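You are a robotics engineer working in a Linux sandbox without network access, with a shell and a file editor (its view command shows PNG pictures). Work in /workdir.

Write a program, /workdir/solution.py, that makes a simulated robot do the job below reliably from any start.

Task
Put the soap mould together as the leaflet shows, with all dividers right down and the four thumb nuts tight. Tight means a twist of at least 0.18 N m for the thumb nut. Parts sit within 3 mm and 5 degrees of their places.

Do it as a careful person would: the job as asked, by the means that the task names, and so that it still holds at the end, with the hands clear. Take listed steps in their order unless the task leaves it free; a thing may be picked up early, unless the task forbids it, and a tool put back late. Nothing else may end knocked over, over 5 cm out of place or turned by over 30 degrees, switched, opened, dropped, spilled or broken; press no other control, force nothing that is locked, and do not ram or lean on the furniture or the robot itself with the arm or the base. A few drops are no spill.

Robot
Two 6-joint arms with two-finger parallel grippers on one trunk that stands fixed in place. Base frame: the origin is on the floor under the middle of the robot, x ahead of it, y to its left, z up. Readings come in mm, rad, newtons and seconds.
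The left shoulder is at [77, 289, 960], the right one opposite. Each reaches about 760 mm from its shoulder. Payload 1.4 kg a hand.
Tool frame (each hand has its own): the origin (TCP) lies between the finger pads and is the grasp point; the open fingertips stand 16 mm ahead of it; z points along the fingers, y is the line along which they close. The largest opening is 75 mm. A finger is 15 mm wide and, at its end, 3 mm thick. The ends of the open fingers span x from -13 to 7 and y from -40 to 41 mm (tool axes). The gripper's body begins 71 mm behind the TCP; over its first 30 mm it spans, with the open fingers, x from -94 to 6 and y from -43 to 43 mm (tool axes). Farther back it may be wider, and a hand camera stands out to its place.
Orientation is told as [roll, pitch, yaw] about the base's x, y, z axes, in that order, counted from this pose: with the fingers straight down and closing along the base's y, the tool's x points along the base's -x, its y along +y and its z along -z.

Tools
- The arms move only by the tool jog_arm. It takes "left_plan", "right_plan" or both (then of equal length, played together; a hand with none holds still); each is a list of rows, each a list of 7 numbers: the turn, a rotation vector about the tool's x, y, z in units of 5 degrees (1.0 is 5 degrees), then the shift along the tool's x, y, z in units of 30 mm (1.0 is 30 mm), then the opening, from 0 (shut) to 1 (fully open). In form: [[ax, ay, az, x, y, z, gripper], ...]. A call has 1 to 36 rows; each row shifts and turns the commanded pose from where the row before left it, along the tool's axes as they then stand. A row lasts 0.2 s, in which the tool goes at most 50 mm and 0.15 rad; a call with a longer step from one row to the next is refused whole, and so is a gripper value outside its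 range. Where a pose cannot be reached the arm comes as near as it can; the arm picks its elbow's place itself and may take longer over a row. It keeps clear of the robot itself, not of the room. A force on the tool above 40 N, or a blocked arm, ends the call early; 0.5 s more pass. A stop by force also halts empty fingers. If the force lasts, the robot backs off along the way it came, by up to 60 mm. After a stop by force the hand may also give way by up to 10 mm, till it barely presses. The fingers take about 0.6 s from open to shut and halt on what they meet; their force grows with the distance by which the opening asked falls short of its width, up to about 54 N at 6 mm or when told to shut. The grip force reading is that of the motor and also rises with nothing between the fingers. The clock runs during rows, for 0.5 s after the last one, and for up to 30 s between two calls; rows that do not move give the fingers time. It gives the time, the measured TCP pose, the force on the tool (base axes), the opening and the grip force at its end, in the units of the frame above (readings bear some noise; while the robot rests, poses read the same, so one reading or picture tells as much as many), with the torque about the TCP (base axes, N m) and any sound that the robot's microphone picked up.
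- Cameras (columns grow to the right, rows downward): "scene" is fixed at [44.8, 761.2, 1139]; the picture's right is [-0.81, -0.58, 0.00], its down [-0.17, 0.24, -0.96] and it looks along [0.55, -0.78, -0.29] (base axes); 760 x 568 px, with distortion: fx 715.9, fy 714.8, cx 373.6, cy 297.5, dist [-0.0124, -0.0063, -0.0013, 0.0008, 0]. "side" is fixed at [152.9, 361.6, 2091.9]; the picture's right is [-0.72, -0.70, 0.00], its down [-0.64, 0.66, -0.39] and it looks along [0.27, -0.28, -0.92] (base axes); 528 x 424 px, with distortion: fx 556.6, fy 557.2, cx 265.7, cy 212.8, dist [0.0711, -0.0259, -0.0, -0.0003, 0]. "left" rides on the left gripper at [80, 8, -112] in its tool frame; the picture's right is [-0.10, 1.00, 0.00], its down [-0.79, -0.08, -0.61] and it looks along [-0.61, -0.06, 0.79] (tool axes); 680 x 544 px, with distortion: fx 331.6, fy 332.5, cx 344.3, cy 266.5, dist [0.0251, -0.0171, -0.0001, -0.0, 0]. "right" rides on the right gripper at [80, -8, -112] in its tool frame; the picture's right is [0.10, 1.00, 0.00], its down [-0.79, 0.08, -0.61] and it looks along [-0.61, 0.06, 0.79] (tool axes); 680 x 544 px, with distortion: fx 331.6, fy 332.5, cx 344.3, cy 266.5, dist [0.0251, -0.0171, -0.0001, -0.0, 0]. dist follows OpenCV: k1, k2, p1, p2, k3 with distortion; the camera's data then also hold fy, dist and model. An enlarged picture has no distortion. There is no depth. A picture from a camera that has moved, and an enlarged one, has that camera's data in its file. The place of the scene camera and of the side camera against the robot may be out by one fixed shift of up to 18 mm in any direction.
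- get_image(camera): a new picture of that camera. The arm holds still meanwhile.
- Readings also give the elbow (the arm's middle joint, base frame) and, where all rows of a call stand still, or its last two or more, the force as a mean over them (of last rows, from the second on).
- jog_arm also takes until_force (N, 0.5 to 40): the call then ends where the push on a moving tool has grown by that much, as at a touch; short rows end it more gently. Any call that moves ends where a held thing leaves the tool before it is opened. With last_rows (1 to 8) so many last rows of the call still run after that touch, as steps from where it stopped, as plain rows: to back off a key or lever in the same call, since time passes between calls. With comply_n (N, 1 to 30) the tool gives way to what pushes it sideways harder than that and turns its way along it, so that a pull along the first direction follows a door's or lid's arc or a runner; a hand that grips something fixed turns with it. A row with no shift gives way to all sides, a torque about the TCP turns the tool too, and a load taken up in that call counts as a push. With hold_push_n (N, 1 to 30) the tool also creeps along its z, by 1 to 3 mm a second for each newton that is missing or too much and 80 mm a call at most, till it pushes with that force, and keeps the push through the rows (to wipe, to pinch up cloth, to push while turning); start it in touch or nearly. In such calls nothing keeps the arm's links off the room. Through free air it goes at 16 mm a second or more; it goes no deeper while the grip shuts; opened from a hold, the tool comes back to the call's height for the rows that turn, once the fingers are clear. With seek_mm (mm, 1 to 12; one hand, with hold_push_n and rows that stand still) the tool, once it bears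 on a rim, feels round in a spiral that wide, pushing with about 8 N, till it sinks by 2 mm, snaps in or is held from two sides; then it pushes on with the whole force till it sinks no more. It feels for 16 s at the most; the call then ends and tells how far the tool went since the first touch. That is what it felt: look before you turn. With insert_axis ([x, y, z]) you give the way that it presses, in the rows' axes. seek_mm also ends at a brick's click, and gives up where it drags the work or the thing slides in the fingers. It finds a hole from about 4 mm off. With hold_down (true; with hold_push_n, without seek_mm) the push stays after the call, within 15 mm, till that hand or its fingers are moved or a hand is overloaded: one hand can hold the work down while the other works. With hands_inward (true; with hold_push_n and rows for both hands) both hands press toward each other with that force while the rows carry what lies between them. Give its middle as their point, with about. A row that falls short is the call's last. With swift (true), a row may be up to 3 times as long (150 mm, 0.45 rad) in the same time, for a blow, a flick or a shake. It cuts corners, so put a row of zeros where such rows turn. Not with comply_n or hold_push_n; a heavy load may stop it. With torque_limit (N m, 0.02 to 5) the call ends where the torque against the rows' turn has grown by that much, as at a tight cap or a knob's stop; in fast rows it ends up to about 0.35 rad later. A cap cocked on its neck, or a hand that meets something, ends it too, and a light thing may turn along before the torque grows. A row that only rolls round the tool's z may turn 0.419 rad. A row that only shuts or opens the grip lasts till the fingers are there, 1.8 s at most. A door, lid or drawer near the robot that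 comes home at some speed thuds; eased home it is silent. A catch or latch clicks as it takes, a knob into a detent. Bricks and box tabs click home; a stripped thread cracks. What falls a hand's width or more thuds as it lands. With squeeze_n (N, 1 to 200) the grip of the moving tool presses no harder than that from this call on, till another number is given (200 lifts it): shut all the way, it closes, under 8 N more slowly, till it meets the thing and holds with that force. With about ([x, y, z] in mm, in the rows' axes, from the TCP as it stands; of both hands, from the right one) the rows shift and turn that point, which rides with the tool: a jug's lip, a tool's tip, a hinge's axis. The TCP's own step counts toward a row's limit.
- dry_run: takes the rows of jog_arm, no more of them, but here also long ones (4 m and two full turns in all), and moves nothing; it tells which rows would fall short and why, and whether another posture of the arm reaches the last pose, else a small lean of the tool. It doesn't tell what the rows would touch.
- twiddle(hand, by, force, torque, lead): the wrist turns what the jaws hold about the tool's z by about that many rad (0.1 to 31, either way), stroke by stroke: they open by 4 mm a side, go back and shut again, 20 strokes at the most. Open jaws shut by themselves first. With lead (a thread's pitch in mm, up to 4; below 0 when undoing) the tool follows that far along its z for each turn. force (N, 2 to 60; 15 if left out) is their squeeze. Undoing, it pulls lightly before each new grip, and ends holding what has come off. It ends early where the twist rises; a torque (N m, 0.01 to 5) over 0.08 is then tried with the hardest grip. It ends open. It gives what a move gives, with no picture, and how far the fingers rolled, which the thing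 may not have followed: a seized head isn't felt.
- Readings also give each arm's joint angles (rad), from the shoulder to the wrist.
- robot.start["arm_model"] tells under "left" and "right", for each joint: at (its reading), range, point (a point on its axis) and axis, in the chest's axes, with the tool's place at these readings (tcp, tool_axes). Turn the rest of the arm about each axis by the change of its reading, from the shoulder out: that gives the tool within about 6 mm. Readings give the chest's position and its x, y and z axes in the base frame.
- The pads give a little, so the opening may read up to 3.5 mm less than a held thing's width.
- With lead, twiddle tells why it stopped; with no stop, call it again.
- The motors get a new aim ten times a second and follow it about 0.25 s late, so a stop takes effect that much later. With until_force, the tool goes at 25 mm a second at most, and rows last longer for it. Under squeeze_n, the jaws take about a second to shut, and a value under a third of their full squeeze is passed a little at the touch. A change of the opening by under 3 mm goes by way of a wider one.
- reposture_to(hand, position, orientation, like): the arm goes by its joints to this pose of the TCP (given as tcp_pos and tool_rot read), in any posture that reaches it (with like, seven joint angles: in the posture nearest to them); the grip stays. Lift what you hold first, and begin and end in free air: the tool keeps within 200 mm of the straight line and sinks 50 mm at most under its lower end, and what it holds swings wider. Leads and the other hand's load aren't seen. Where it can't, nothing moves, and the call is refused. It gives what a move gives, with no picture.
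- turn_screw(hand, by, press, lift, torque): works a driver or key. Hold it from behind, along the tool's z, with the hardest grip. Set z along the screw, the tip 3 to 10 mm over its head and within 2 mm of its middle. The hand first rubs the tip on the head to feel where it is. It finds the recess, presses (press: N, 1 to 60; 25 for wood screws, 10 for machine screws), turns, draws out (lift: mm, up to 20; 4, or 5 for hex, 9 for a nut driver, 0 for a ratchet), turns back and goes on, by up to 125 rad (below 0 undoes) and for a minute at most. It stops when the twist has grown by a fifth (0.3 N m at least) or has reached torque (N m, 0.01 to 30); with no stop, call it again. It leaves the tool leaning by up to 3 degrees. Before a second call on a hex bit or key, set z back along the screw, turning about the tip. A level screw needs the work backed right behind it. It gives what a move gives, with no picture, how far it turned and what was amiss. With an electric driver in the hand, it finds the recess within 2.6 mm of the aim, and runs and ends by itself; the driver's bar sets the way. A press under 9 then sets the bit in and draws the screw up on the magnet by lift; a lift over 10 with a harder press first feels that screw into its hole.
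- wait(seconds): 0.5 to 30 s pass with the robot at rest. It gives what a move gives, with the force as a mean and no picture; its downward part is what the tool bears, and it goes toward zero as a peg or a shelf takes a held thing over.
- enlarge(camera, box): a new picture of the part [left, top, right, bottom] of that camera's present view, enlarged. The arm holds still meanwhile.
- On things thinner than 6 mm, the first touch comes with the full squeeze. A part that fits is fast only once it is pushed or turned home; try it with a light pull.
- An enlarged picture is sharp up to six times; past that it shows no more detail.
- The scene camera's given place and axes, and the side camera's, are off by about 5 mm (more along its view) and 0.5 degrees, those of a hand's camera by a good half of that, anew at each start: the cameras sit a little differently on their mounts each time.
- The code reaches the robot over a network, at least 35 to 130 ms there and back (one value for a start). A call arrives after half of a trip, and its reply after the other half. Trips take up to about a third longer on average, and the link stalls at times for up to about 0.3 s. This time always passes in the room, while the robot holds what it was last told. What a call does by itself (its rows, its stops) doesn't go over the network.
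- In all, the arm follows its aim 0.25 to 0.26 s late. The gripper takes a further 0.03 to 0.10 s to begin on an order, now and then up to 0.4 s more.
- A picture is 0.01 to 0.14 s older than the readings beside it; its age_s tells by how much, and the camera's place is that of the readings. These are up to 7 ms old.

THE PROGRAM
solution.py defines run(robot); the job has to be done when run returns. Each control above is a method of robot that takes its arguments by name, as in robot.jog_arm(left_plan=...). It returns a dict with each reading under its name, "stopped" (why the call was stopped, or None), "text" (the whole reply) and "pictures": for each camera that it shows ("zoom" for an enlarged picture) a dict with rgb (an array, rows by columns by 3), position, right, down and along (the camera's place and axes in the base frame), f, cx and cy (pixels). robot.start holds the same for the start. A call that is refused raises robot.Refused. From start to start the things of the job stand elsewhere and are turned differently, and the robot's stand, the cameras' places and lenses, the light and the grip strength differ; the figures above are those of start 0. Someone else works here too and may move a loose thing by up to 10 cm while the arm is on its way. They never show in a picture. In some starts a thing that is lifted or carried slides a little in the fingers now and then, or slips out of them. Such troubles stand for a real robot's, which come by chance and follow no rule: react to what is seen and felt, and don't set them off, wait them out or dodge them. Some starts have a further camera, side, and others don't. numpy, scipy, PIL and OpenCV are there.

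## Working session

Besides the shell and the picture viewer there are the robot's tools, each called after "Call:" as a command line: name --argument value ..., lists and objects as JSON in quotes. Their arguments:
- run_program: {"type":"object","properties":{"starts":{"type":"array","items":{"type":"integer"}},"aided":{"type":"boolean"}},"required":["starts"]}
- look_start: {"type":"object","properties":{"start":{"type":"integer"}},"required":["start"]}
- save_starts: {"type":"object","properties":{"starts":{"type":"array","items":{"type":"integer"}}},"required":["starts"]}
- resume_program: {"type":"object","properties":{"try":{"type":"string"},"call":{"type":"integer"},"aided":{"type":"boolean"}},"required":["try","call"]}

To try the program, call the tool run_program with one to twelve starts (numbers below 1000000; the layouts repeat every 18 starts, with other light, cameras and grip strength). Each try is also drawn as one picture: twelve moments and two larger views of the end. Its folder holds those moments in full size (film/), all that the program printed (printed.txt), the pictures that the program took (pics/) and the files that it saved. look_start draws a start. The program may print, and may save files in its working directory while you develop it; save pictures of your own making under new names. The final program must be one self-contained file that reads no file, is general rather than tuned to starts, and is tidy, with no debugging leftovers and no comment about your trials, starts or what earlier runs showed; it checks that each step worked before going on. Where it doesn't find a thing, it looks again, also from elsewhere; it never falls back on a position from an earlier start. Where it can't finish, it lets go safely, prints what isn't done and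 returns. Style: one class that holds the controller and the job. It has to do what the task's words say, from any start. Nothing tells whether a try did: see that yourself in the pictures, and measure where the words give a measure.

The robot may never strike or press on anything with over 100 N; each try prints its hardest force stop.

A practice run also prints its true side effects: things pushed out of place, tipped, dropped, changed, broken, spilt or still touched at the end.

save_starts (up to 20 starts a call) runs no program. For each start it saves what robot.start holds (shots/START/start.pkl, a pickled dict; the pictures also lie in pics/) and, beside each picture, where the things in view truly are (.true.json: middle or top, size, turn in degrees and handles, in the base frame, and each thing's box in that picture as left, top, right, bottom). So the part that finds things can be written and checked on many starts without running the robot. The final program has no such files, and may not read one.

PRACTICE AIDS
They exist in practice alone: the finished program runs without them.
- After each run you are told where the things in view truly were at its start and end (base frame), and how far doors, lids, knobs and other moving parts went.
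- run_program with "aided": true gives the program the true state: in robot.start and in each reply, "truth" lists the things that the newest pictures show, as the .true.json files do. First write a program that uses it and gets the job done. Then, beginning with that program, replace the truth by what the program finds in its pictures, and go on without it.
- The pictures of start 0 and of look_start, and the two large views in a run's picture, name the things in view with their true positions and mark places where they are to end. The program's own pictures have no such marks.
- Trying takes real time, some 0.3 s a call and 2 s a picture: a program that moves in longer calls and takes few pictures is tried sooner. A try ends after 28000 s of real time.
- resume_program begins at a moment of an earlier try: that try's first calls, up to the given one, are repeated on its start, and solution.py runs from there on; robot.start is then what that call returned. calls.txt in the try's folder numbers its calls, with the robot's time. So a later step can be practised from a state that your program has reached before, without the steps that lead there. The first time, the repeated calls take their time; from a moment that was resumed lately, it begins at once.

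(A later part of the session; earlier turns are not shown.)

```bash
cd /workdir; wc -l src/*; cat src/10_geometry* src/20_state*
```

```text
   563 src/10_geometry.py
   151 src/20_state.py
   214 src/30_vision.py
   200 src/40_finding.py
   202 src/50_motion.py
   103 src/60_survey.py
    90 src/70_base.py
   146 src/80_planning.py
   150 src/85_handling.py
   174 src/86_fitting.py
   110 src/87_nuts.py
   144 src/90_job.py
  2247 total
"""Puts the soap mould together with two soft arms and their hand cameras.

One Kalman filter holds the errors of both arms and the poses of all parts. Every picture
refines it by fitting the parts' known edges, so that the hands can be placed relative to the
parts far better than their readings allow. Lengths are in mm and angles in rad.
"""
import contextlib
import itertools

import cv2
import numpy as np
from scipy.linalg import block_diag
from scipy.spatial import ConvexHull, KDTree
from scipy.spatial.transform import Rotation

X, Y, Z = np.eye(3)
PIVOT = np.array([450.0, 0.0, 780.0])  # small motions are written as twists about this point


class Record:
    """A plain bundle of named values."""

    def __init__(self, **values):
        vars(self).update(values)


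TUNE = Record(sample=1.5, px=0.3, mm=0.2, dilate=1.0, extra=1.0, final=1.6)
# ---------------------------------------------------------------------------- rigid motions

def turn(axis, angle):
    x, y, z = axis
    cross = np.array([[0, -z, y], [z, 0, -x], [-y, x, 0]])
    return np.eye(3) + np.sin(angle) * cross + (1 - np.cos(angle)) * cross @ cross


def frame(position=(0, 0, 0), rotation=np.eye(3)):
    pose = np.eye(4)
    pose[:3, :3], pose[:3, 3] = rotation, position
    return pose


def inverse(pose):
    return frame(-pose[:3, :3].T @ pose[:3, 3], pose[:3, :3].T)


def carry(pose, points):
    return np.asarray(points) @ pose[:3, :3].T + pose[:3, 3]


def shifted(pose, by):
    return frame(by) @ pose


def stepped(pose, step):
    """The pose after a shift and a turn, both given in its own axes."""
    return pose @ frame(step[:3], Rotation.from_rotvec(step[3:]).as_matrix())


def step_between(start, end):
    change = inverse(start) @ end
    return np.r_[change[:3, 3], Rotation.from_matrix(change[:3, :3]).as_rotvec()]


def twist_of_step(pose):
    """The matrix that turns a small step in the pose's own axes into a twist."""
    rotation = pose[:3, :3]
    lever = np.cross(pose[:3, 3] - PIVOT, rotation.T).T
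    return np.block([[rotation, lever], [np.zeros((3, 3)), rotation]])


def unit(vectors):
    return vectors / (np.linalg.norm(vectors, axis=-1, keepdims=True) + 1e-12)


def heading(pose):
    return np.arctan2(pose[1, 0], pose[0, 0])


def wrapped(angle, period=2 * np.pi):
    return (angle + period / 2) % period - period / 2


# ---------------------------------------------------------------------------- the arms

DOWN = np.diag([-1.0, 1.0, -1.0])  # the tool's axes at roll = pitch = yaw = 0
WRIST_TO_TCP = np.array([44.0, 0.0, 166.3])
UPPER_ARM, FOREARM, WRIST = 264.0, np.array([245.0, 0.0, 60.0]), 74.0
JOINTS = [0, 1, 3, 4, 5, 6]  # the readings that belong to moving joints
LOWEST = np.array([-2.58, -0.62, 0.42, -1.535, 0.035, -2.059])
HIGHEST = np.array([3.0, 2.059, 3.05, 1.535, 3.106, 2.059])
LINK_MASSES = np.array([1.47, 0.98, 0.47, 0.4, 0.9])
STIFFNESS = np.array([80, 80, 80, 10, 10, 10]) * 1000.0  # N mm per rad
LAG = np.array([[5.5, 22, 12, 13, 13, 12], [-5.5, -31, -18, -11, -13, -12]]) / 1000  # forth, back
WOBBLE = np.array([1.0, 1.2, 1.5, 2.0, 2.0, 2.0]) / 1000
STEP = np.array([0.9, 0.6, 0.6, 1.0, 1.5, 2.0]) / 1000  # smaller moves aren't worth making
LEVERS = np.array([420, 420, 330, 260, 240, 240])  # about how far each joint moves hand and load
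OPENING = 75.0
LONGEST_ROW = np.array([46, 0.144])  # shift and turn

# How the joints may leave the straight way after its start and before its end: raised, or at random.
DETOURS = np.vstack([np.array(sorted(itertools.product((0, 0.1, 0.2, 0.35), repeat=2), key=sum))[..., None]
                     * [0, -1, 0, 1, 0, 0],
                     np.random.default_rng(0).random((120, 2, 3)) @ [[0, -0.6, 0, 0.6, 0, 0], [0, -0.7, 0.7, 0, 0, 0],
                                                                     [-0.4, 0, 0, 0, 0, -0.4]]])


def tool_pose(position, roll_pitch_yaw):
    return frame(position, Rotation.from_euler('xyz', roll_pitch_yaw).as_matrix() @ DOWN)


def chain(side, q):
    """The tool's pose and each joint's point and axis; side is 1 on the left, -1 on the right."""
    swing = turn(Z, -side * q[0])
    pitched = swing @ turn(Y, q[1] + q[2] + q[3] - np.pi)
    rolled = pitched @ turn(X, side * (q[4] - np.pi / 2))
    root = np.array([60.0, 300.0 * side, 960.0])
    shoulder = root + 20 * swing[:, 0]
    elbow = shoulder + swing @ turn(Y, q[1]) @ (UPPER_ARM * Z)
    wrist = elbow + swing @ turn(Y, q[1] + q[2] - np.pi / 2) @ FOREARM
    hand = wrist - WRIST * pitched[:, 2]
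    rotation = rolled @ turn(Z, side * q[5]) @ DOWN
    points = np.array([root, shoulder, elbow, wrist, hand, hand])
    axes = np.array([-side * Z, *[swing[:, 1]] * 3, side * pitched[:, 0], side * rolled[:, 2]])
    return frame(hand + rotation @ WRIST_TO_TCP, rotation), points, axes


def joints_for(side, pose):
    """The joint angles for a pose or an array of poses; NaN where the arm is too short."""
    hand = pose[..., :3, 3] - pose[..., :3, :3] @ WRIST_TO_TCP - [60, 300 * side, 960]
    x, y, z = np.moveaxis(hand, -1, 0)
    east, north, up = np.moveaxis(pose[..., :3, :3] @ DOWN, (-2, -1), (0, 1))
    swing = np.arctan2(y, x)
    ahead, across = (np.cos(swing) * a + np.sin(swing) * b for a, b in ((east, north), (north, -east)))
    pitch, roll = np.arctan2(ahead[2], up[2]), np.arcsin(np.clip(-across[2], -1, 1))
    out, height = np.hypot(x, y) - 20 + WRIST * np.sin(pitch), z + WRIST * np.cos(pitch)
    span, forearm = np.hypot(out, height), np.linalg.norm(FOREARM)
    span = np.where((150 < span) & (span < UPPER_ARM + forearm), span, np.nan)
    bend = np.arccos((span ** 2 - UPPER_ARM ** 2 - forearm ** 2) / (2 * UPPER_ARM * forearm))
    shoulder = np.arctan2(out, height) - np.arctan2(forearm * np.sin(bend),
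                                                    UPPER_ARM + forearm * np.cos(bend))
    elbow = bend + np.arctan2(FOREARM[2], FOREARM[0])
    return np.stack([-side * swing, shoulder, elbow, pitch + np.pi - shoulder - elbow,
                     side * roll + np.pi / 2, side * np.arctan2(across[0], across[1])], -1)


def jacobian(points, axes, about):
    return np.vstack([np.cross(axes, about - points).T, axes.T])


def gravity_torques(pose, points, axes):
    centres = np.vstack([(points[1:4] + points[2:5]) / 2, points[4], carry(pose, [-44, 0, -100])])
    weights = -9.81e-3 * LINK_MASSES[:, None] * Z
    return np.array([0.0] + [axes[j] @ np.cross(centres[j - 1:] - points[j], weights[j - 1:]).sum(0)
                             for j in range(1, 6)])


def friction_scale(side, q):
    """The shoulder's friction grows with the weight that it bears."""
    return np.r_[1, (gravity_torques(*chain(side, q))[1] + 2) / 12.2, np.ones(4)]


def corners(low, high):
    return np.array(list(itertools.product(*zip(low, high))), float)


def finger_piece(*levels):
    return np.array([(x, y, z) for z, back, thickness in levels
                     for x in (back, 7) for y in (0, thickness)], float)


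# Convex pieces in the tool's axes; a finger's y counts outward from its pad.
FINGER = [finger_piece((16, -8, 3), (0, -17, 5)), finger_piece((0, -17, 5), (-30, -46, 16)),
          finger_piece((-30, -46, 16), (-58, -94, 24), (-71, -94, 24))]
PALM = corners((-94, -48, -101), (7, 48, -66))
MOTOR = corners((-80, -32, -250), (-10, 32, -101))
CAMERA = corners((64, -26, -150), (116, 26, -106))
FINGER_PLANES, BODY_PLANES = ([np.unique(ConvexHull(piece).equations.round(6), axis=0) for piece in group]
                              for group in (FINGER, (PALM, MOTOR, CAMERA)))


def distance(points, pieces):
    """About how far the nearest of the points is from convex pieces given by their planes."""
    return min((points @ planes[:, :3].T + planes[:, 3]).max(1).min(initial=999) for planes in pieces)


def box_distance(points, boxes):
    return np.maximum(boxes[:, :1] - points, points - boxes[:, 1:]).max(2).min(initial=999)


def between(start, end, share):
    """The pose that lies this share of the straight way from start to end."""
    return stepped(start, share * step_between(start, end))


def eased(count):
    """Shares of a way that begin and end gently."""
    return (1 - np.cos(np.linspace(0, np.pi, int(np.ceil(count)) + 2)[1:])) / 2


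# ---------------------------------------------------------------------------- the kit

TABLE, BOARD, PLATE = 740.0, 746.0, 15.5  # heights of table and board, thickness of the base
STUDS = np.array([(121, 82), (-121, 82), (-121, -82), (121, -82)], float)
STUD_TOP, WALL_TOP, DIVIDER_TOP = 49.5, 40.0, 56.0  # above the base
PEGS = [(along + a * spacing, across + b * (thickness / 2 + 4.3))
        for along, across, spacing, thickness in [(-295, -20, 83.1, 5), (-295, 40, 83.1, 12),
                                                  (-295, 100, 83.1, 12), (-240, -100, 42.5, 5),
                                                  (240, -100, 42.5, 5)]
        for a in (-1, 1) for b in (-1, 1)]
WEIGHTS = {'end': 1.0, 'side': 0.55, 'long divider': 0.6, 'short divider': 0.3, 'nut': 0.15}  # N

# In the board's axes (x to the right, y away from the robot): the leaflet's easel, the wall
# and its window's sill.
LEAFLET = np.array([(x, 155 + 0.72 * z, z) for x in range(-235, 226, 10) for z in range(0, 271, 10)])
WALL, SILL = 570.0, 535.0

# Mean and spread of (log brightness, log red/green, log blue/green) against the board's colour.
COLOURS = {
    'board': ((-0.08, 0, 0), (0.24, 0.028, 0.035)),
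    'table': ((0.3, 0.08, -0.01), (0.22, 0.025, 0.03)),
    'white': ((0.45, 0.04, 0.05), (0.24, 0.03, 0.04)),
    'pine': ((-0.1, 0.28, -0.31), (0.32, 0.05, 0.08)),
    'brown': ((-0.7, 0.41, -0.33), (0.28, 0.07, 0.11)),
    'teal': ((0.05, -0.26, 0.05), (0.28, 0.07, 0.04)),
    'black': ((-1.05, 0.13, -0.07), (0.35, 0.05, 0.06)),
    'brass': ((-0.4, 0.22, -0.75), (0.35, 0.08, 0.2)),
    'steel': ((-0.15, 0.18, -0.15), (0.4, 0.06, 0.09))}
CLASSES = list(COLOURS)


def prism_edges(outline, low, high, bevel, axes=np.eye(3)):
    """Edges as (start, end, one face's normal, the other's, bevel) of an extruded outline."""
    outline = np.c_[outline, np.zeros(len(outline))]
    normals = unit(np.cross(np.roll(outline, -1, 0) - outline, Z))
    edges = []
    for i, (start, end) in enumerate(zip(outline, np.roll(outline, -1, 0))):
        edges.append((start + high * Z, end + high * Z, normals[i], Z))
        edges.append((start + low * Z, end + low * Z, normals[i], -Z))
        if np.cross(normals[i - 1], normals[i])[2] > 0:
            edges.append((start + low * Z, start + high * Z, normals[i - 1], normals[i]))
    return [(*(axes @ vector for vector in edge), bevel) for edge in edges]


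def mark_edges(outline, height, way=1):
    """The edges of a patch (or, running clockwise, of a hole) in a face that looks up or down."""
    outline = np.c_[outline, np.full(len(outline), height)]
    return [(start, end, way * Z, way * Z, 0) for start, end in zip(outline, np.roll(outline, -1, 0))]


def rod_edges(radius, centre, low, high):
    return prism_edges(circle(radius, centre, 12), low, high, 0)[2::3]


def circle(radius, centre=(0, 0), count=16):
    angles = np.arange(count) * 2 * np.pi / count
    return centre + radius * (1 + 3.3 / count ** 2) * np.c_[np.cos(angles), np.sin(angles)]


def oblong(length, width, notches=()):
    """The outline of a rectangle with notches (place, width, depth) in its +y side."""
    a, b = length / 2, width / 2
    outline = [(-a, -b), (a, -b), (a, b)]
    for x, gap, depth in sorted(notches, reverse=True):
        outline += [(x + gap / 2, b), (x + gap / 2, b - depth), (x - gap / 2, b - depth),
                    (x - gap / 2, b)]
    return np.array(outline + [(-a, b)])


def box_skin(low, high, spacing):
    """Points all over the surface of a box."""
    steps = [np.linspace(a, b, int(np.ceil((b - a) / spacing)) + 1) for a, b in zip(low, high)]
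    grid = np.stack(np.meshgrid(*steps), -1).reshape(-1, 3)
    return grid[((grid == low) | (grid == high)).any(1)]


def make_shape(painted, boxes, bounds):
    """A part's model: samples along its coloured edges, boxes that fill it and a box around it."""
    rows = []
    for colour, edges in painted:
        for start, end, first, second, bevel in edges:
            length = np.linalg.norm(end - start)
            count = int(np.clip(round(length / 3), 1, 70))
            spread = ((np.arange(count) + 0.5) / count - 0.5) * max(0.3, 1 - 2 / length)
            centres = (start + end) / 2 + spread[:, None] * (end - start)
            centres -= bevel * (first + second) / (1 + first @ second)
            same = np.r_[unit(end - start), first, second, bevel, CLASSES.index(colour), len(rows)]
            rows.append(np.c_[centres, np.tile(same, (count, 1))])
    rows, bounds = np.vstack(rows), np.array(bounds, float)
    facing = (rows[:, 6:9] * rows[:, 9:12]).sum(1)
    return Record(colour=painted[0][0], centres=rows[:, :3], along=rows[:, 3:6], first=rows[:, 6:9],
                  second=rows[:, 9:12], bevel=rows[:, 12], colours=rows[:, 13].astype(int),
                  segments=rows[:, 14], mark=facing > 0.999, sharp=facing < 0.5, boxes=np.array(boxes, float),
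                  bounds=bounds, size=bounds[1] - bounds[0], corners=corners(*bounds),
                  skin=box_skin(*bounds, 5))


def bar_shape(colour, length, width, depth, notches, bevel, axes=np.eye(3), holes=()):
    a, b, c = length / 2, width / 2, depth / 2
    cuts = [-a] + [x + way * gap / 2 for x, gap, _ in sorted(notches) for way in (-1, 1)] + [a]
    boxes = [((-a, -b, -c), (a, b - notches[0][2], c))]
    boxes += [((start, -b, -c), (end, b, c)) for start, end in zip(cuts[::2], cuts[1::2])]
    turned = np.sort(np.array([((-a, -b, -c), (a, b, c)), *boxes]) @ axes.T, 1)
    edges = prism_edges(oblong(length, width, notches), -c, c, bevel, axes)
    for x, way in itertools.product(holes, (1, -1)):
        edges += mark_edges(circle(3.8, (x, 0), 8)[::-1], way * c, way)
    return make_shape([(colour, edges)], turned[1:], turned[0])


def kit_shapes():
    """Bars have x along them, z upward and their grooves in the +y face."""
    plate, board = ((-140, -100, -PLATE), (140, 100, 0)), ((-430, -140, -6), (430, 140, 0))
    studs = [((x - 2.2, y - 2.2, 0), (x + 2.2, y + 2.2, STUD_TOP)) for x, y in STUDS]
    rods = [edge for stud in STUDS for size in ((3, 3, 37), (2.85, 40, 48.5))
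            for edge in rod_edges(size[0], stud, *size[1:])]
    pegs = [((x - 5, y - 4, 0), (x + 5, y + 4, 18)) for x, y in PEGS]
    knob = [((-a, -b, -3.7), (a, b, 8.5)) for a, b in ((11.8, 4.5), (8.9, 8.9), (4.5, 11.8))]
    posts = [edge for peg in PEGS for edge in prism_edges(oblong(10, 8) + peg, 0, 18, 0.7)]
    shapes = {
< truncated lines 333-425 >
.../ 2).round() * 2, axis=0) + width / 2 * Y
    return np.vstack([finger, finger * [1, -1, 1], *[box_skin(box[0], box[-1], 20) for box in (PALM, MOTOR, CAMERA)]])


def nut_holds():
    for about, lean in itertools.product(SYMMETRIES['nut'], np.radians(np.arange(-180, 180, 15))):
        room = (7.5 if np.cos(lean) > 0 else 4.5) - 8 * abs(np.sin(lean))  # under the fingertips
        beyond = np.clip(room / max(abs(np.cos(lean)), 0.1), 3, 6.5)
        pad = about @ frame(2.5 * Z, turn(Y, lean) @ DOWN) @ frame((beyond - 8) * Z)
        yield pad, 25, 2 * min(abs(lean + 0.26), abs(abs(lean) - np.pi) + 0.5), lean


def bar_holds(kind):
    shape = SHAPES[kind]
    places = {'end': (0, 18, 36, 80), 'side': (0, 18, 56, 76, 98), 'long divider': (0, 18, 58, 80, 98),
              'short divider': (0, 26, 34)}[kind]
    for family, (quarter, along, half, lean) in enumerate(itertools.product(
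            range(4), sorted({way * x for x in places for way in (1, -1)}), (0, 1),
            np.radians(np.arange(-48, 49, 12)))):
        width, height = shape.size[[1 + quarter % 2, 2 - quarter % 2]]
        deepest = height - min(2, height / 5) - 8 * np.cos(lean) - 8 * abs(np.sin(lean))
        for depth in (13, 7, 2) if height > 30 else (deepest, deepest - height / 4):
            pad = frame(rotation=turn(X, quarter * np.pi / 2)) @ frame(
                (along, 0, height / 2 - depth), turn(Y, lean) @ turn(Z, half * np.pi) @ DOWN)
            if distance(carry(inverse(pad), shape.skin[::7]) + 8 * Z, BODY_PLANES) > 6:
                cost = abs(along) / 50 + 1.5 * abs(lean) + (min(13, deepest) - depth) ** 2 / 80
                yield pad, width, cost, family


def holds_of(kind):
    """The ways to hold a part, as the tool's poses in the part's axes.

    Where the arm is too short for a bar, the hand comes at it askew, and the shutting fingers set it
    straight: one that stands is rolled about its length, one that lies is swung round on the table.
    """
    pads, widths, costs, families = map(np.array, zip(*(nut_holds() if kind == 'nut' else bar_holds(kind))))
    skews = np.radians(np.arange(-42, 43, 6) if kind != 'nut' else [0])
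    axes = np.where(widths[:, None] > 30, np.cross(X, pads[:, :3, 1]), X)
    skewed = np.repeat(pads[:, None], len(skews), 1)
    for index, skew in enumerate(skews):
        skewed[:, index, :3, :3] = Rotation.from_rotvec(skew * axes).as_matrix() @ pads[:, :3, :3]
    excess = (widths[:, None] + 14 * abs(np.sin(skews))) / np.cos(skews) - widths[:, None]
    upright = (SYMMETRIES[kind][:, None] @ pads)[..., 2, 2].min(0) < -0.55
    return Record(tools=pads @ frame(-8 * Z), upright=upright, families=families, widths=widths, costs=costs, skewed=skewed @ frame(-8 * Z),
                  excess=excess, skew_costs=np.where(widths[:, None] + excess < OPENING - 9, 4 * abs(skews), np.inf))


HOLDS = {kind: holds_of(kind) for kind in PLACES}
REGRIP = 2.0  # the cost of putting a part down on its way, against that of awkward holds


def resting(kind, x, y, floor, angle=0.0, lying=0):
    """The poses in which a part may rest on a level face, the likeliest first."""
    if kind == 'nut':
        turns = [np.eye(3), turn(X, np.pi)]
        turns += [turn(Z, k * np.pi / 4) @ turn(X, tilt) for tilt in (0.76, np.pi / 2) for k in range(8)]
    else:
        turns = [turn(Z, angle) @ turn(X, (lying + half) * np.pi / 2) for half in (0, 2)]
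    return [frame((x, y, floor - (SHAPES[kind].corners @ each[2]).min()), each) for each in turns]


def cheapest(costs, count):
    """The indices of the lowest finite costs in an array."""
    finite = np.flatnonzero(np.isfinite(costs))
    order = finite[np.argsort(costs.flat[finite], kind='stable')[:count]]
    return order if costs.ndim == 1 else zip(*np.unravel_index(order, costs.shape))


# ---------------------------------------------------------------------------- pictures

CELL, PLAN_CORNER, PLAN_CELLS = 2.5, np.array([200.0, -640.0]), (272, 512)  # the table from above


def colour_features(rgb):
    logs = np.log(np.asarray(rgb, np.float32) + 4)
    return np.stack([logs.mean(-1), logs[..., 0] - logs[..., 1], logs[..., 2] - logs[..., 1]], -1)


def likeness(features, classes, shade=1.0):
    """How well colour features suit the given classes, from 0 to 1; shade excuses darkness."""
    means, spreads = np.array(list(COLOURS.values()), np.float32).transpose(1, 0, 2)
    misses = (features - means[classes]) / spreads[classes]
    misses[misses[..., 0] < 0] /= np.float32([shade, shade ** 0.5, shade ** 0.5])
    return np.exp(-0.2 * np.square(misses).sum(-1))


def pixels(view, camera_points):
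    depth = np.maximum(camera_points[..., 2:], 1)
    return camera_points[..., :2] / depth * view.focal + view.centre


def sample(image, places, border=cv2.BORDER_REPLICATE):
    """The image's values at a 2-D array of pixel places."""
    return cv2.remap(image, places.astype(np.float32), None, cv2.INTER_LINEAR, borderMode=border)


def contour(shape, eye):
    """A shape's edge points as seen from eye, their outward normals and which of them show."""
    sight = unit(eye - shape.centres)
    first, second = (sight * shape.first).sum(1), (sight * shape.second).sum(1)
    middle, outward = unit(shape.first + shape.second), unit(np.cross(shape.along, sight))
    outward *= np.where((outward * middle).sum(1) < 0, -1, 1)[:, None]
    outward[shape.mark] = np.cross(shape.along[shape.mark], Z)
    outline = (first > 0) != (second > 0)
    crease = (first > 0.12) & (second > 0.12) & (shape.mark | shape.sharp)
    points = shape.centres + shape.bevel[:, None] * np.where(outline[:, None], outward, middle)
    return points, outward, outline, crease


def hidden(points, eye, solids):
    """Which of the points lie behind one of the solids, each given as (pose, boxes)."""
    behind = np.zeros(len(points), bool)
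    for pose, boxes in solids:
        back = inverse(pose)
        local = carry(back, points).astype(np.float32)
        slowness = 1 / (unit(carry(back, eye) - local) + 1e-7).astype(np.float32)
        near = (boxes[:, :1].astype(np.float32) + 0.3 - local) * slowness
        far = (boxes[:, 1:].astype(np.float32) - 0.3 - local) * slowness
        enter, leave = np.minimum(near, far).max(2), np.maximum(near, far).min(2)
        behind |= ((enter < leave) & (leave > 0.5)).any(0)
    return behind



def footprint(length, width, angle, radius):
    """A rectangle's share of each cell of a square patch of the plan."""
    x, y = np.mgrid[-radius:radius + 1, -radius:radius + 1] * CELL
    along, across = x * np.cos(angle) + y * np.sin(angle), y * np.cos(angle) - x * np.sin(angle)
    inside = np.minimum(length / 2 - abs(along), width / 2 - abs(across))
    return np.clip(inside / CELL + 0.5, 0, 1).astype(np.float32)


def correlate(plan, weights):
    return cv2.filter2D(plan, -1, weights / weights.sum(), borderType=cv2.BORDER_CONSTANT)


def peaks(rate, angles, count, apart):
    """The best (score, x, y, angle), no two close together; rate gives an angle's plan of scores."""
    best, turned, found = np.full(PLAN_CELLS, -1, np.float32), np.zeros(PLAN_CELLS), []
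    for angle in angles:
        scores = rate(angle)
        turned[scores > best] = angle
        best = np.maximum(best, scores)
    for _ in range(count):
        cell = np.unravel_index(best.argmax(), best.shape)
        angle = turned[cell]
        found.append((best[cell], *(PLAN_CORNER + CELL * np.array(cell)), angle))
        near = cv2.boxPoints((tuple(map(float, cell[::-1])), (apart[1] / CELL, apart[0] / CELL),
                              -np.degrees(angle)))
        cv2.fillConvexPoly(best, near.round().astype(np.int32), -1)
    return found


class Setback(Exception):
    """A step that did not go as planned."""


class MouldAssembler:
    """The controller and the job."""

    def __init__(self, robot):
        self.robot = robot
        self.cov = np.zeros((0, 0))
        self.nodes, self.parts = [], []
        self.left, self.right = self.arms = [self.new_arm('left', 1), self.new_arm('right', -1)]
        self.read(robot.start)
        for arm in self.arms:
            arm.aim = arm.q
        self.ground = self.new_node('table', None, frame(PIVOT), [40, 40, 0.3, 5e-4, 5e-4, 0.1])
        self.board, self.base = self.new_part('board'), self.new_part('base')
        self.searches = self.drawings = 0
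        self.kit = [self.new_part(kind) for kind, places in PLACES.items() for _ in places]

    # ------------------------------------------------------------------------ the estimate

    def new_node(self, name, parent, pose, spread, **more):
        """Adds something to the filter whose pose is kept relative to its parent."""
        at = slice(len(self.cov), len(self.cov) + len(spread))
        self.cov = block_diag(self.cov, np.diag(np.square(spread)))
        self.nodes.append(Record(at=at, name=name, parent=parent, T=pose, **more))
        return self.nodes[-1]

    def new_arm(self, name, side):
        """An arm's errors: per joint an offset, sag, play and a passing wobble, and one shift."""
        start = self.robot.start
        tool = tool_pose(start[name + '_tcp_pos'], start[name + '_tool_rot'])
        spread = np.r_[[0.02] * 3, [0.05] * 3, [0.001, 0.003, 0.004, 0.004, 0.003, 0.001],
                       [0.002] * 6, WOBBLE, [10] * 3]
        arm = self.new_node(name, None, tool, spread, side=side, errors=np.zeros(27), q=None,
                            aim=None, opening=OPENING, slack=np.zeros(6), lag=LAG.copy(),
                            holding=None, anchored=False, tint=np.array([4.9, 0, -0.1]))
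        arm.errors[7:10] = 0.001, 0.004, 0.004
        picture = start['pictures'][name]
        axes = np.array([picture['right'], picture['down'], picture['along']]).T
        mount = inverse(tool) @ frame(picture['position'], Rotation.from_matrix(axes).as_matrix())
        arm.camera = self.new_node(name + ' camera', arm, mount, [2] * 3 + [0.005] * 3,
                                   focal=picture['f'], frame=np.array(picture['rgb'].shape[1::-1]),
                                   centre=np.array([picture['cx'], picture['cy']]))
        return arm

    def new_part(self, kind):
        self.parts.append(self.new_node(kind, self.ground, frame(), np.ones(6), shape=SHAPES[kind],
                                        known=False, doubted=False, place=None, done=False, evidence=0))
        return self.parts[-1]

    def read(self, reply):
        """Takes over the readings of a reply."""
        self.reply = reply
        for arm in self.arms:
            arm.width = reply[arm.name + '_gripper_width']
            self.sense(arm, np.array(reply[arm.name + '_joint angles'])[JOINTS],
                       tool_pose(reply[arm.name + '_tcp_pos'], reply[arm.name + '_tool_rot']))

    def sense(self, arm, q, tool):
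        """Sets an arm's joint readings from rough ones and the finer reading of its tool."""
        pose, points, axes = chain(arm.side, q)
        weights = np.r_[[7.0] * 3, [1000.0] * 3]
        rows = weights[:, None] * jacobian(points, axes, pose[:3, 3])
        miss = weights * (step_between(pose, tool).reshape(2, 3) @ pose[:3, :3].T).ravel()
        q = q + np.linalg.solve(rows.T @ rows + np.eye(6) / 0.0015 ** 2, rows.T @ miss)
        if arm.q is not None:
            arm.slack = np.clip(arm.slack + (q - arm.q) / 0.003, -1, 1)
            self.age_wobble(arm, np.linalg.norm(q - arm.q))
        arm.q = q
        self.refresh(arm)

    def age_wobble(self, arm, travel):
        keep = np.exp(-travel / 0.5)
        at = np.arange(18, 24) + arm.at.start
        arm.errors[18:24] *= keep
        self.cov[at] *= keep
        self.cov[:, at] *= keep
        self.cov[at, at] += (1 - keep ** 2) * WOBBLE ** 2

    def bend(self, arm, q, slack):
        """The matrix that turns an arm's errors into what its joints truly are off by."""
        torques = gravity_torques(*chain(arm.side, q))
        return np.hstack([np.eye(6), np.diag(torques), np.diag(slack), np.eye(6), np.zeros((6, 3))])

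    def refresh(self, arm):
        bend = self.bend(arm, arm.q, arm.slack)
        arm.true_q = arm.q + bend @ arm.errors
        pose, points, axes = chain(arm.side, arm.true_q)
        shift = arm.errors[24:]
        arm.T, arm.links = shifted(pose, shift), points + shift
        arm.twist = jacobian(arm.links, axes, PIVOT) @ bend
        arm.twist[:3, 24:] = np.eye(3)

    def pose(self, node):
        return np.eye(4) if node is None else self.pose(node.parent) @ node.T

    def twist(self, node):
        """How the node's pose changes with the filter's state."""
        if node is None:
            return np.zeros((6, len(self.cov)))
        result = self.twist(node.parent)
        if node.at is not None:
            result[:, node.at] += node.twist if node in self.arms else twist_of_step(self.pose(node))
        return result

    def attach(self, node, parent, turned=np.eye(4)):
        """Lets the node ride with another parent from now on, perhaps with other axes."""
        pose = self.pose(node) @ turned
        change = np.eye(len(self.cov))
        change[node.at] = np.linalg.solve(twist_of_step(pose), self.twist(node) - self.twist(parent))
        self.cov = change @ self.cov @ change.T
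        node.parent, node.T = parent, inverse(self.pose(parent)) @ pose

    def put(self, node, parent, pose, spread):
        """Forgets all about the node and starts over from this pose."""
        self.cov[node.at] = 0
        self.cov[:, node.at] = 0
        node.parent, node.T = parent, inverse(self.pose(parent)) @ pose
        self.loosen(node, spread)

    def loosen(self, node, spread):
        self.cov[node.at, node.at] += np.diag(np.square(spread))

    def snapshot(self):
        return self.cov.copy(), [(node, node.errors if node in self.arms else node.T)
                                 for node in self.nodes]

    def restore(self, snapshot, change=None):
        """Returns to a snapshot, with its state changed by the given vector."""
        self.cov = snapshot[0].copy()
        change = np.zeros(len(self.cov)) if change is None else change
        for node, value in snapshot[1]:
            if node in self.arms:
                node.errors = value + change[node.at]
                self.refresh(node)
            else:
                node.T = stepped(value, change[node.at])

    def impose(self, node, reference, wanted, spread):
        """Tells the filter that the node lies at this pose on the reference, within the spread."""
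        pose = self.pose(node)
        rows = np.linalg.solve(twist_of_step(pose), self.twist(node) - self.twist(reference))
        gain = self.cov @ rows.T @ np.linalg.inv(rows @ self.cov @ rows.T + np.diag(np.square(spread)))
        self.restore(self.snapshot(), gain @ step_between(pose, self.pose(reference) @ wanted))
        self.cov -= gain @ rows @ self.cov

    def relative(self, node, reference):
        return inverse(self.pose(reference)) @ self.pose(node)
```

```bash
cd /workdir; cat src/50_motion* src/60_survey*
```

```text
    # ------------------------------------------------------------------------ moving

    def joints(self, arm, pose):
        """The joint readings at which the hand truly has this pose."""
        q = joints_for(arm.side, shifted(pose, -arm.errors[24:]))
        q = q - self.bend(arm, q, arm.slack) @ arm.errors
        if not np.all((q > LOWEST) & (q < HIGHEST)):
            raise Setback('a pose is out of the reach of the %s arm' % arm.name)
        return q

    def strain(self, arm, *tools):
        """How near poses, or arrays of them, bring the arm to its limits; infinite beyond."""
        q = joints_for(arm.side, shifted(np.array(tools), -arm.errors[24:])) - (arm.true_q - arm.q)
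        margin = np.minimum(q - LOWEST, HIGHEST - q).min((0, -1))
        return np.where(margin > 0.07, 6 * np.maximum(0, 0.3 - margin), np.inf)

    def send(self, aims, **options):
        """Plays joint aims, given for one arm or both, as rows; raises Setback at a stop."""
        rows = {arm: [] for arm in aims}
        for targets in zip(*aims.values()):
            steps = [step_between(chain(arm.side, arm.aim)[0], chain(arm.side, target)[0])
                     for arm, target in zip(aims, targets)]
            count = 1 + int((np.linalg.norm(np.reshape(steps, (-1, 2, 3)), axis=2) / LONGEST_ROW).max())
            for arm, target in zip(aims, targets):
                poses = [chain(arm.side, q)[0] for q in np.linspace(arm.aim, target, count + 1)]
                for step in map(step_between, poses, poses[1:]):
                    rows[arm].append([*(np.degrees(step[3:]) / 5).tolist(), *(step[:3] / 30).tolist(),
                                      float(arm.opening / OPENING)])
                arm.aim = target
        for first in range(0, len(rows[arm]), 36):
            try:
                self.read(self.robot.jog_arm(**{arm.name + '_plan': rows[arm][first:first + 36]
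                                                for arm in aims}, **options))
                trouble = self.reply['stopped']
            except self.robot.Refused as refusal:
                trouble = str(refusal)
            if trouble:
                for arm in self.arms:
                    self.regain(arm)
                raise Setback('the arm was stopped: ' + trouble)

    @staticmethod
    def slack_aim(arm):
        """The aim at which the arm stays where it is and pushes nowhere."""
        return arm.q + arm.lag.mean(0) * friction_scale(arm.side, arm.q)

    def regain(self, arm):
        """Sets the arm's aim anew after a call that left it unknown."""
        aim = self.slack_aim(arm)
        pose = chain(arm.side, aim)[0]
        angles = Rotation.from_matrix(pose[:3, :3] @ DOWN).as_euler('xyz')
        with contextlib.suppress(self.robot.Refused):
            self.read(self.robot.reposture_to(hand=arm.name, position=pose[:3, 3].tolist(),
                                              orientation=angles.tolist()))
        arm.aim = aim

    def bias(self, arm, force=np.zeros(3), point=None):
        """What the aims must lead by to bear the load and to push with a force at a point."""
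        pose, points, axes = chain(arm.side, arm.q)
        if arm.holding:
            point = carry(pose, arm.holding.T[:3, 3]) if point is None else point
            force = force + WEIGHTS[arm.holding.name] * Z
        torques = jacobian(points, axes, pose[:3, 3] if point is None else point)[:3].T @ force
        return torques / STIFFNESS

    def lead(self, arm, path, force):
        """The aims that make the joints follow a path in spite of their friction."""
        anchor, arm.ways, aims = arm.q, np.zeros(6), []
        for q in path:
            moved = abs(q - anchor) > STEP
            arm.ways = np.where(moved, np.sign(q - anchor), arm.ways)
            anchor = np.where(moved, q, anchor)
            lag = np.select([arm.ways > 0, arm.ways < 0], arm.lag, arm.lag.mean(0))
            aims.append(q + lag * friction_scale(arm.side, q))
        return np.array(aims) + self.bias(arm, force)

    def follow(self, paths, learn=0.0, force=np.zeros(3), pause=False, **options):
        """Takes one arm or both along paths of joint readings; learns their lag in free air.

        With pause, the fingers first get the time to reach their opening.
        """
        starts, count = {arm: arm.q for arm in paths}, max(map(len, paths.values())) + 1
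        self.send({arm: [*[arm.aim] * pause, *self.lead(arm, [*path, *[path[-1]] * (count - len(path))], force)]
                   for arm, path in paths.items()}, **options)
        for arm, path in paths.items():
            self.note('follow', arm, path, starts[arm], learn)
            change = learn * np.clip(path[-1] - arm.q, -0.015, 0.015) * [arm.ways > 0, arm.ways < 0]
            arm.lag = np.clip(arm.lag + change, LAG - 0.016, LAG + 0.016)

    def descent(self, arm, goal, speed, last_speed):
        """The joint path down to a pose, in mm a row, that gets right above it early on."""
        drop = arm.T[2, 3] - goal[2, 3]
        count = int(2 * abs(drop) / (speed + last_speed)) + 3
        shares = np.cumsum(np.linspace(speed, last_speed, count))
        above = shifted(goal, drop * Z)
        return [self.joints(arm, shifted(between(arm.T, above, min(1, 3 * share)), -share * drop * Z))
                for share in shares / shares[-1]]

    def straight(self, arm, goal, speed):
        """The joint path for a straight way at a top speed in mm a row."""
        step = step_between(arm.T, goal)
        length = max(np.linalg.norm(step[:3]), 250 * np.linalg.norm(step[3:]))
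        return [self.joints(arm, between(arm.T, goal, share)) for share in eased(1.5 * length / speed)]

    def line(self, arm, goal, speed=10, **options):
        self.follow({arm: self.straight(arm, goal, speed)}, **options)

    def grip(self, arm, opening, squeeze=None):
        """Works the fingers while the arm rests slack where it is."""
        arm.opening, aim = opening, self.slack_aim(arm)
        for _ in range(5 if squeeze and squeeze < 8 else 1):  # a light squeeze shuts slowly
            width = arm.width
            self.send({arm: [aim] * 2}, **({'squeeze_n': squeeze} if squeeze else {}))
            if abs(width - arm.width) < 0.5:
                break

    def shove(self, arm, by):
        """Shifts the aim from where it was, without any correction for friction or a miss."""
        pose, points, axes = chain(arm.side, arm.aim)
        change = np.linalg.solve(jacobian(points, axes, pose[:3, 3]), np.r_[by, 0, 0, 0])
        self.send({arm: arm.aim + np.outer([0.25, 0.5, 0.75, 1, 1], change)})

    # ------------------------------------------------------------------------ keeping clear

    def obstacles(self, arm, without=(), other_arm=True):
        """Points on everything that this arm has to keep clear of."""
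        clouds = [carry(self.pose(part), part.shape.skin) for part in self.parts
                  if part.known and part is not arm.holding and part not in without]
        if self.board.known:
            clouds.append(carry(self.pose(self.board), LEAFLET))
        if not other_arm:
            return np.vstack(clouds)
        other = self.other(arm)
        ball = 45 * unit(corners((-1, -1, -1), (1, 1, 1)))
        clouds += [carry(other.T, box_skin(piece.min(0) - 15, piece.max(0) + 15, 20))
                   for piece in self.hand_pieces(other.width)]
        clouds += [centre + ball for centre in np.linspace(other.links[2:4], other.links[3:5], 8).reshape(-1, 3)]
        return np.vstack(clouds)

    def clearance(self, pose, width, cloud, load=None):
        """The gap between a hand, with a load given as (shape, pose in the hand), and the room."""
        local = carry(inverse(pose), cloud)
        gaps, outline = [hand_gap(local, width)], np.vstack(self.hand_pieces(width))
        if load:
            gaps.append(box_distance(carry(inverse(load[1]), local), load[0].bounds[None]))
            outline = np.vstack([outline, carry(load[1], load[0].corners)])
        outline = carry(pose, outline)
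        gaps.append((outline[:, 2] - self.floor(outline)).min() + 1.5)
        return min(*gaps, self.wall_gap(pose, outline))

    def wall_gap(self, pose, outline):
        """How far a hand's outline, and the motor that stands out at the wrist, are from the wall."""
        wrist = carry(pose, -WRIST_TO_TCP)
        motor = wrist + 75 * unit((wrist - self.right.links[0]) * [1, 1, 0])
        aside, _, height = carry(inverse(self.pose(self.board)), np.vstack([outline, motor])).T
        gap = min((np.where(height > 150, SILL, WALL) - aside).min(), SILL - 43 - aside[-1])
        return gap if self.board.known else np.inf

    def hand_at(self, arm, q):
        return shifted(chain(arm.side, q + arm.true_q - arm.q)[0], arm.errors[24:])

    def route(self, arm, goal):
        """A joint path to these readings, raised as far as it takes to pass over everything."""
        cloud, width, routes = self.obstacles(arm), max(arm.width, arm.opening), []
        load = arm.holding and (arm.holding.shape, arm.holding.T)
        least = [self.clearance(self.hand_at(arm, q), width, cloud, load) - 2 for q in (arm.q, goal)]
        for detour in DETOURS:
            stops = np.clip([arm.q, *(detour + [arm.q, goal]), goal], LOWEST + 0.02, HIGHEST - 0.02)
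            marks = np.cumsum(np.r_[0, 1e-3 + np.linalg.norm(np.diff(stops, axis=0) * LEVERS, axis=1)])
            worst = 99
            for share in np.arange(10, marks[-1], 18):
                pose = self.hand_at(arm, np.array([np.interp(share, marks, column) for column in stops.T]))
                needed = min(18, least[0] + share / 6, least[1] + (marks[-1] - share) / 6)
                worst = min(worst, self.clearance(pose, width, cloud, load) - needed)
                if worst < -6:
                    break
            shares = eased(1.5 * marks[-1] / 42 + 1) * marks[-1]
            routes.append((worst, np.array([np.interp(shares, marks, column) for column in stops.T]).T))
            if max(route[0] for route in routes) > (0 if len(routes) < 16 else -6):
                return max(routes, key=lambda route: route[0])[1]
        raise Setback('there is no free way for the %s arm' % arm.name)

    def travel(self, arm, pose):
        self.travel_both({arm: self.joints(arm, pose)})

    def travel_both(self, goals):
        """Takes the arms to joint readings, both at once unless one has to make way first."""
        while goals:
            paths = {}
            for arm, goal in goals.items():
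                with contextlib.suppress(Setback):
                    paths[arm] = self.route(arm, goal)
            if not paths:
                raise Setback('there is no free way for the %s arm' % arm.name)
            self.follow(paths)
            for arm in paths:
                if abs(goals.pop(arm) - arm.q).max() > 0.06:
                    self.regain(arm)
                    self.follow({arm: self.route(arm, paths[arm][-1])})

    def other(self, arm):
        return self.left if arm is self.right else self.right
    # ------------------------------------------------------------------------ looking

    def look(self, arm, points=None, parts=None):
        """Takes a picture and refines the estimate by it."""
        view = self.photograph(arm, points)
        self.interpret([view], parts)
        return view

    def interpret(self, views, parts=None):
        """Fits the parts to views of one moment; notes in each how well it bears each part out."""
        for view in views:
            self.note_tint(view)
        parts, before = [part for part in parts or self.parts if part.known], self.snapshot()

        def attempt(fitted, shaken=(), slid=None, slide=None):
            self.restore(before)
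            for node in shaken:
                self.shake(node)
            if slid:
                slid.T = stepped(slid.T, slide)
                self.loosen(slid, [1.5, 0, 1.5, 0, 0.03, 0])
            found = self.fit(views, fitted)
            seen = {part: self.agreement(found, part) for part in fitted}
            each = [{part: self.agreement([edges for edges in found if edges.view is view], part)
                     for part in fitted} for view in views]
            return Record(total=sum((share - 0.45) * count for share, count in seen.values()), seen=seen,
                          each=each, state=self.snapshot(), how=(shaken, slid, slide))

        def better(old, new, doubtful):
            margin = 0.06 * min(old.seen[part][1] for part in doubtful) + 0.02 * abs(old.total)
            return new if new.total > old.total + margin else old

        best = attempt(parts)
        poor = [part for part, (share, count) in best.seen.items() if share < 0.72 and count > 20]
        if poor:
            loose = [part for part in poor if not part.done and part.parent not in self.arms]
            best = better(best, attempt(parts, [*loose, self.ground, *[view.arm for view in views]]), poor)
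        for index, view in enumerate(views):
            held = self.other(view.arm).holding
            if held in parts and best.each[index][held][0] < 0.72:
                self.restore(best.state)
                slides = [np.r_[x, 0, z, 0, tilt, 0] for x, z, tilt in [*SLIDES, (self.best_shift(held, views), 0, 0)]]
                best = better(best, max((attempt(parts, best.how[0], held, slide) for slide in slides),
                                        key=lambda each: each.total), [held])
        self.restore(best.state)
        sound = [part for part, (share, count) in best.seen.items() if share > 0.45 or count < 12]
        if len(sound) < len(parts):
            attempt(sound, *best.how)
        for part, (share, count) in best.seen.items():
            part.doubted = share < 0.35 and count > 40 or part.doubted and (share < 0.8 or count < 20)
            if part in self.kit and part.parent is self.ground and share > 0.6 and abs(part.evidence) < 40:
                self.weigh_flip(views[0], part)
        for view, view.seen in zip(views, best.each):
            self.note('look', view.arm, view, best.how)

    def best_shift(self, part, views):
        """How far a bar has to be shifted along its length for its ends and grooves to fit the views."""
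        pose, scores = part.T, {0: 0}
        for shift in np.arange(-110, 111, 1.25) if part.name != 'nut' else []:
            part.T = pose @ frame(shift * X)
            found = [edges for view in views if (edges := self.edges_in(view, part, self.solids()))]
            for edges in found:
                self.trace(edges, 2.5)
            scores[shift] = sum(edges.trust @ (self.marks(edges) - 0.45) for edges in found)
        part.T = pose
        return max(scores, key=scores.get)

    def shake(self, node):
        """Allows for a larger error than usual."""
        if node in self.arms:
            self.loosen(node, np.r_[np.zeros(18), 3 * WOBBLE, np.zeros(3)])
        else:
            self.loosen(node, [4, 4, 3, 0.04, 0.04, 0.03] if node in self.kit else [4, 4, 0, 0, 0, 0.015])

    def survey(self, outlooks, thorough=False):
        """Looks over the table with both hands and searches for all that isn't known."""
        views = []
        for index in outlooks:
            for arm in self.arms:
                arm.opening = 0
            self.travel_both({arm: OUTLOOKS[index] for arm in self.arms})
            for arm in self.arms:
                if arm.anchored and self.base.known:
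                    views.append(self.keep(self.look(arm)))
                else:
                    view = self.photograph(arm)
                    arm.anchored |= self.find_base(view)
                    views += [self.keep(view)] if arm.anchored else []
            if len(views) > 3 and self.base.known and not self.board.known:
                self.find_board(views)
                for view in views:
                    self.note_tint(view)
        for part in sorted(self.kit, key=lambda part: SEARCH_ORDER.index(part.name)):
            if not part.known and self.board.known:
                self.find_part(part, views, thorough)
        self.drop_views()
        return views

    def park(self, *arms):
        arms = [arm for arm in arms if abs(arm.q - PARKED).max() > 0.1]
        if arms:
            self.travel_both({arm: PARKED for arm in arms})
```

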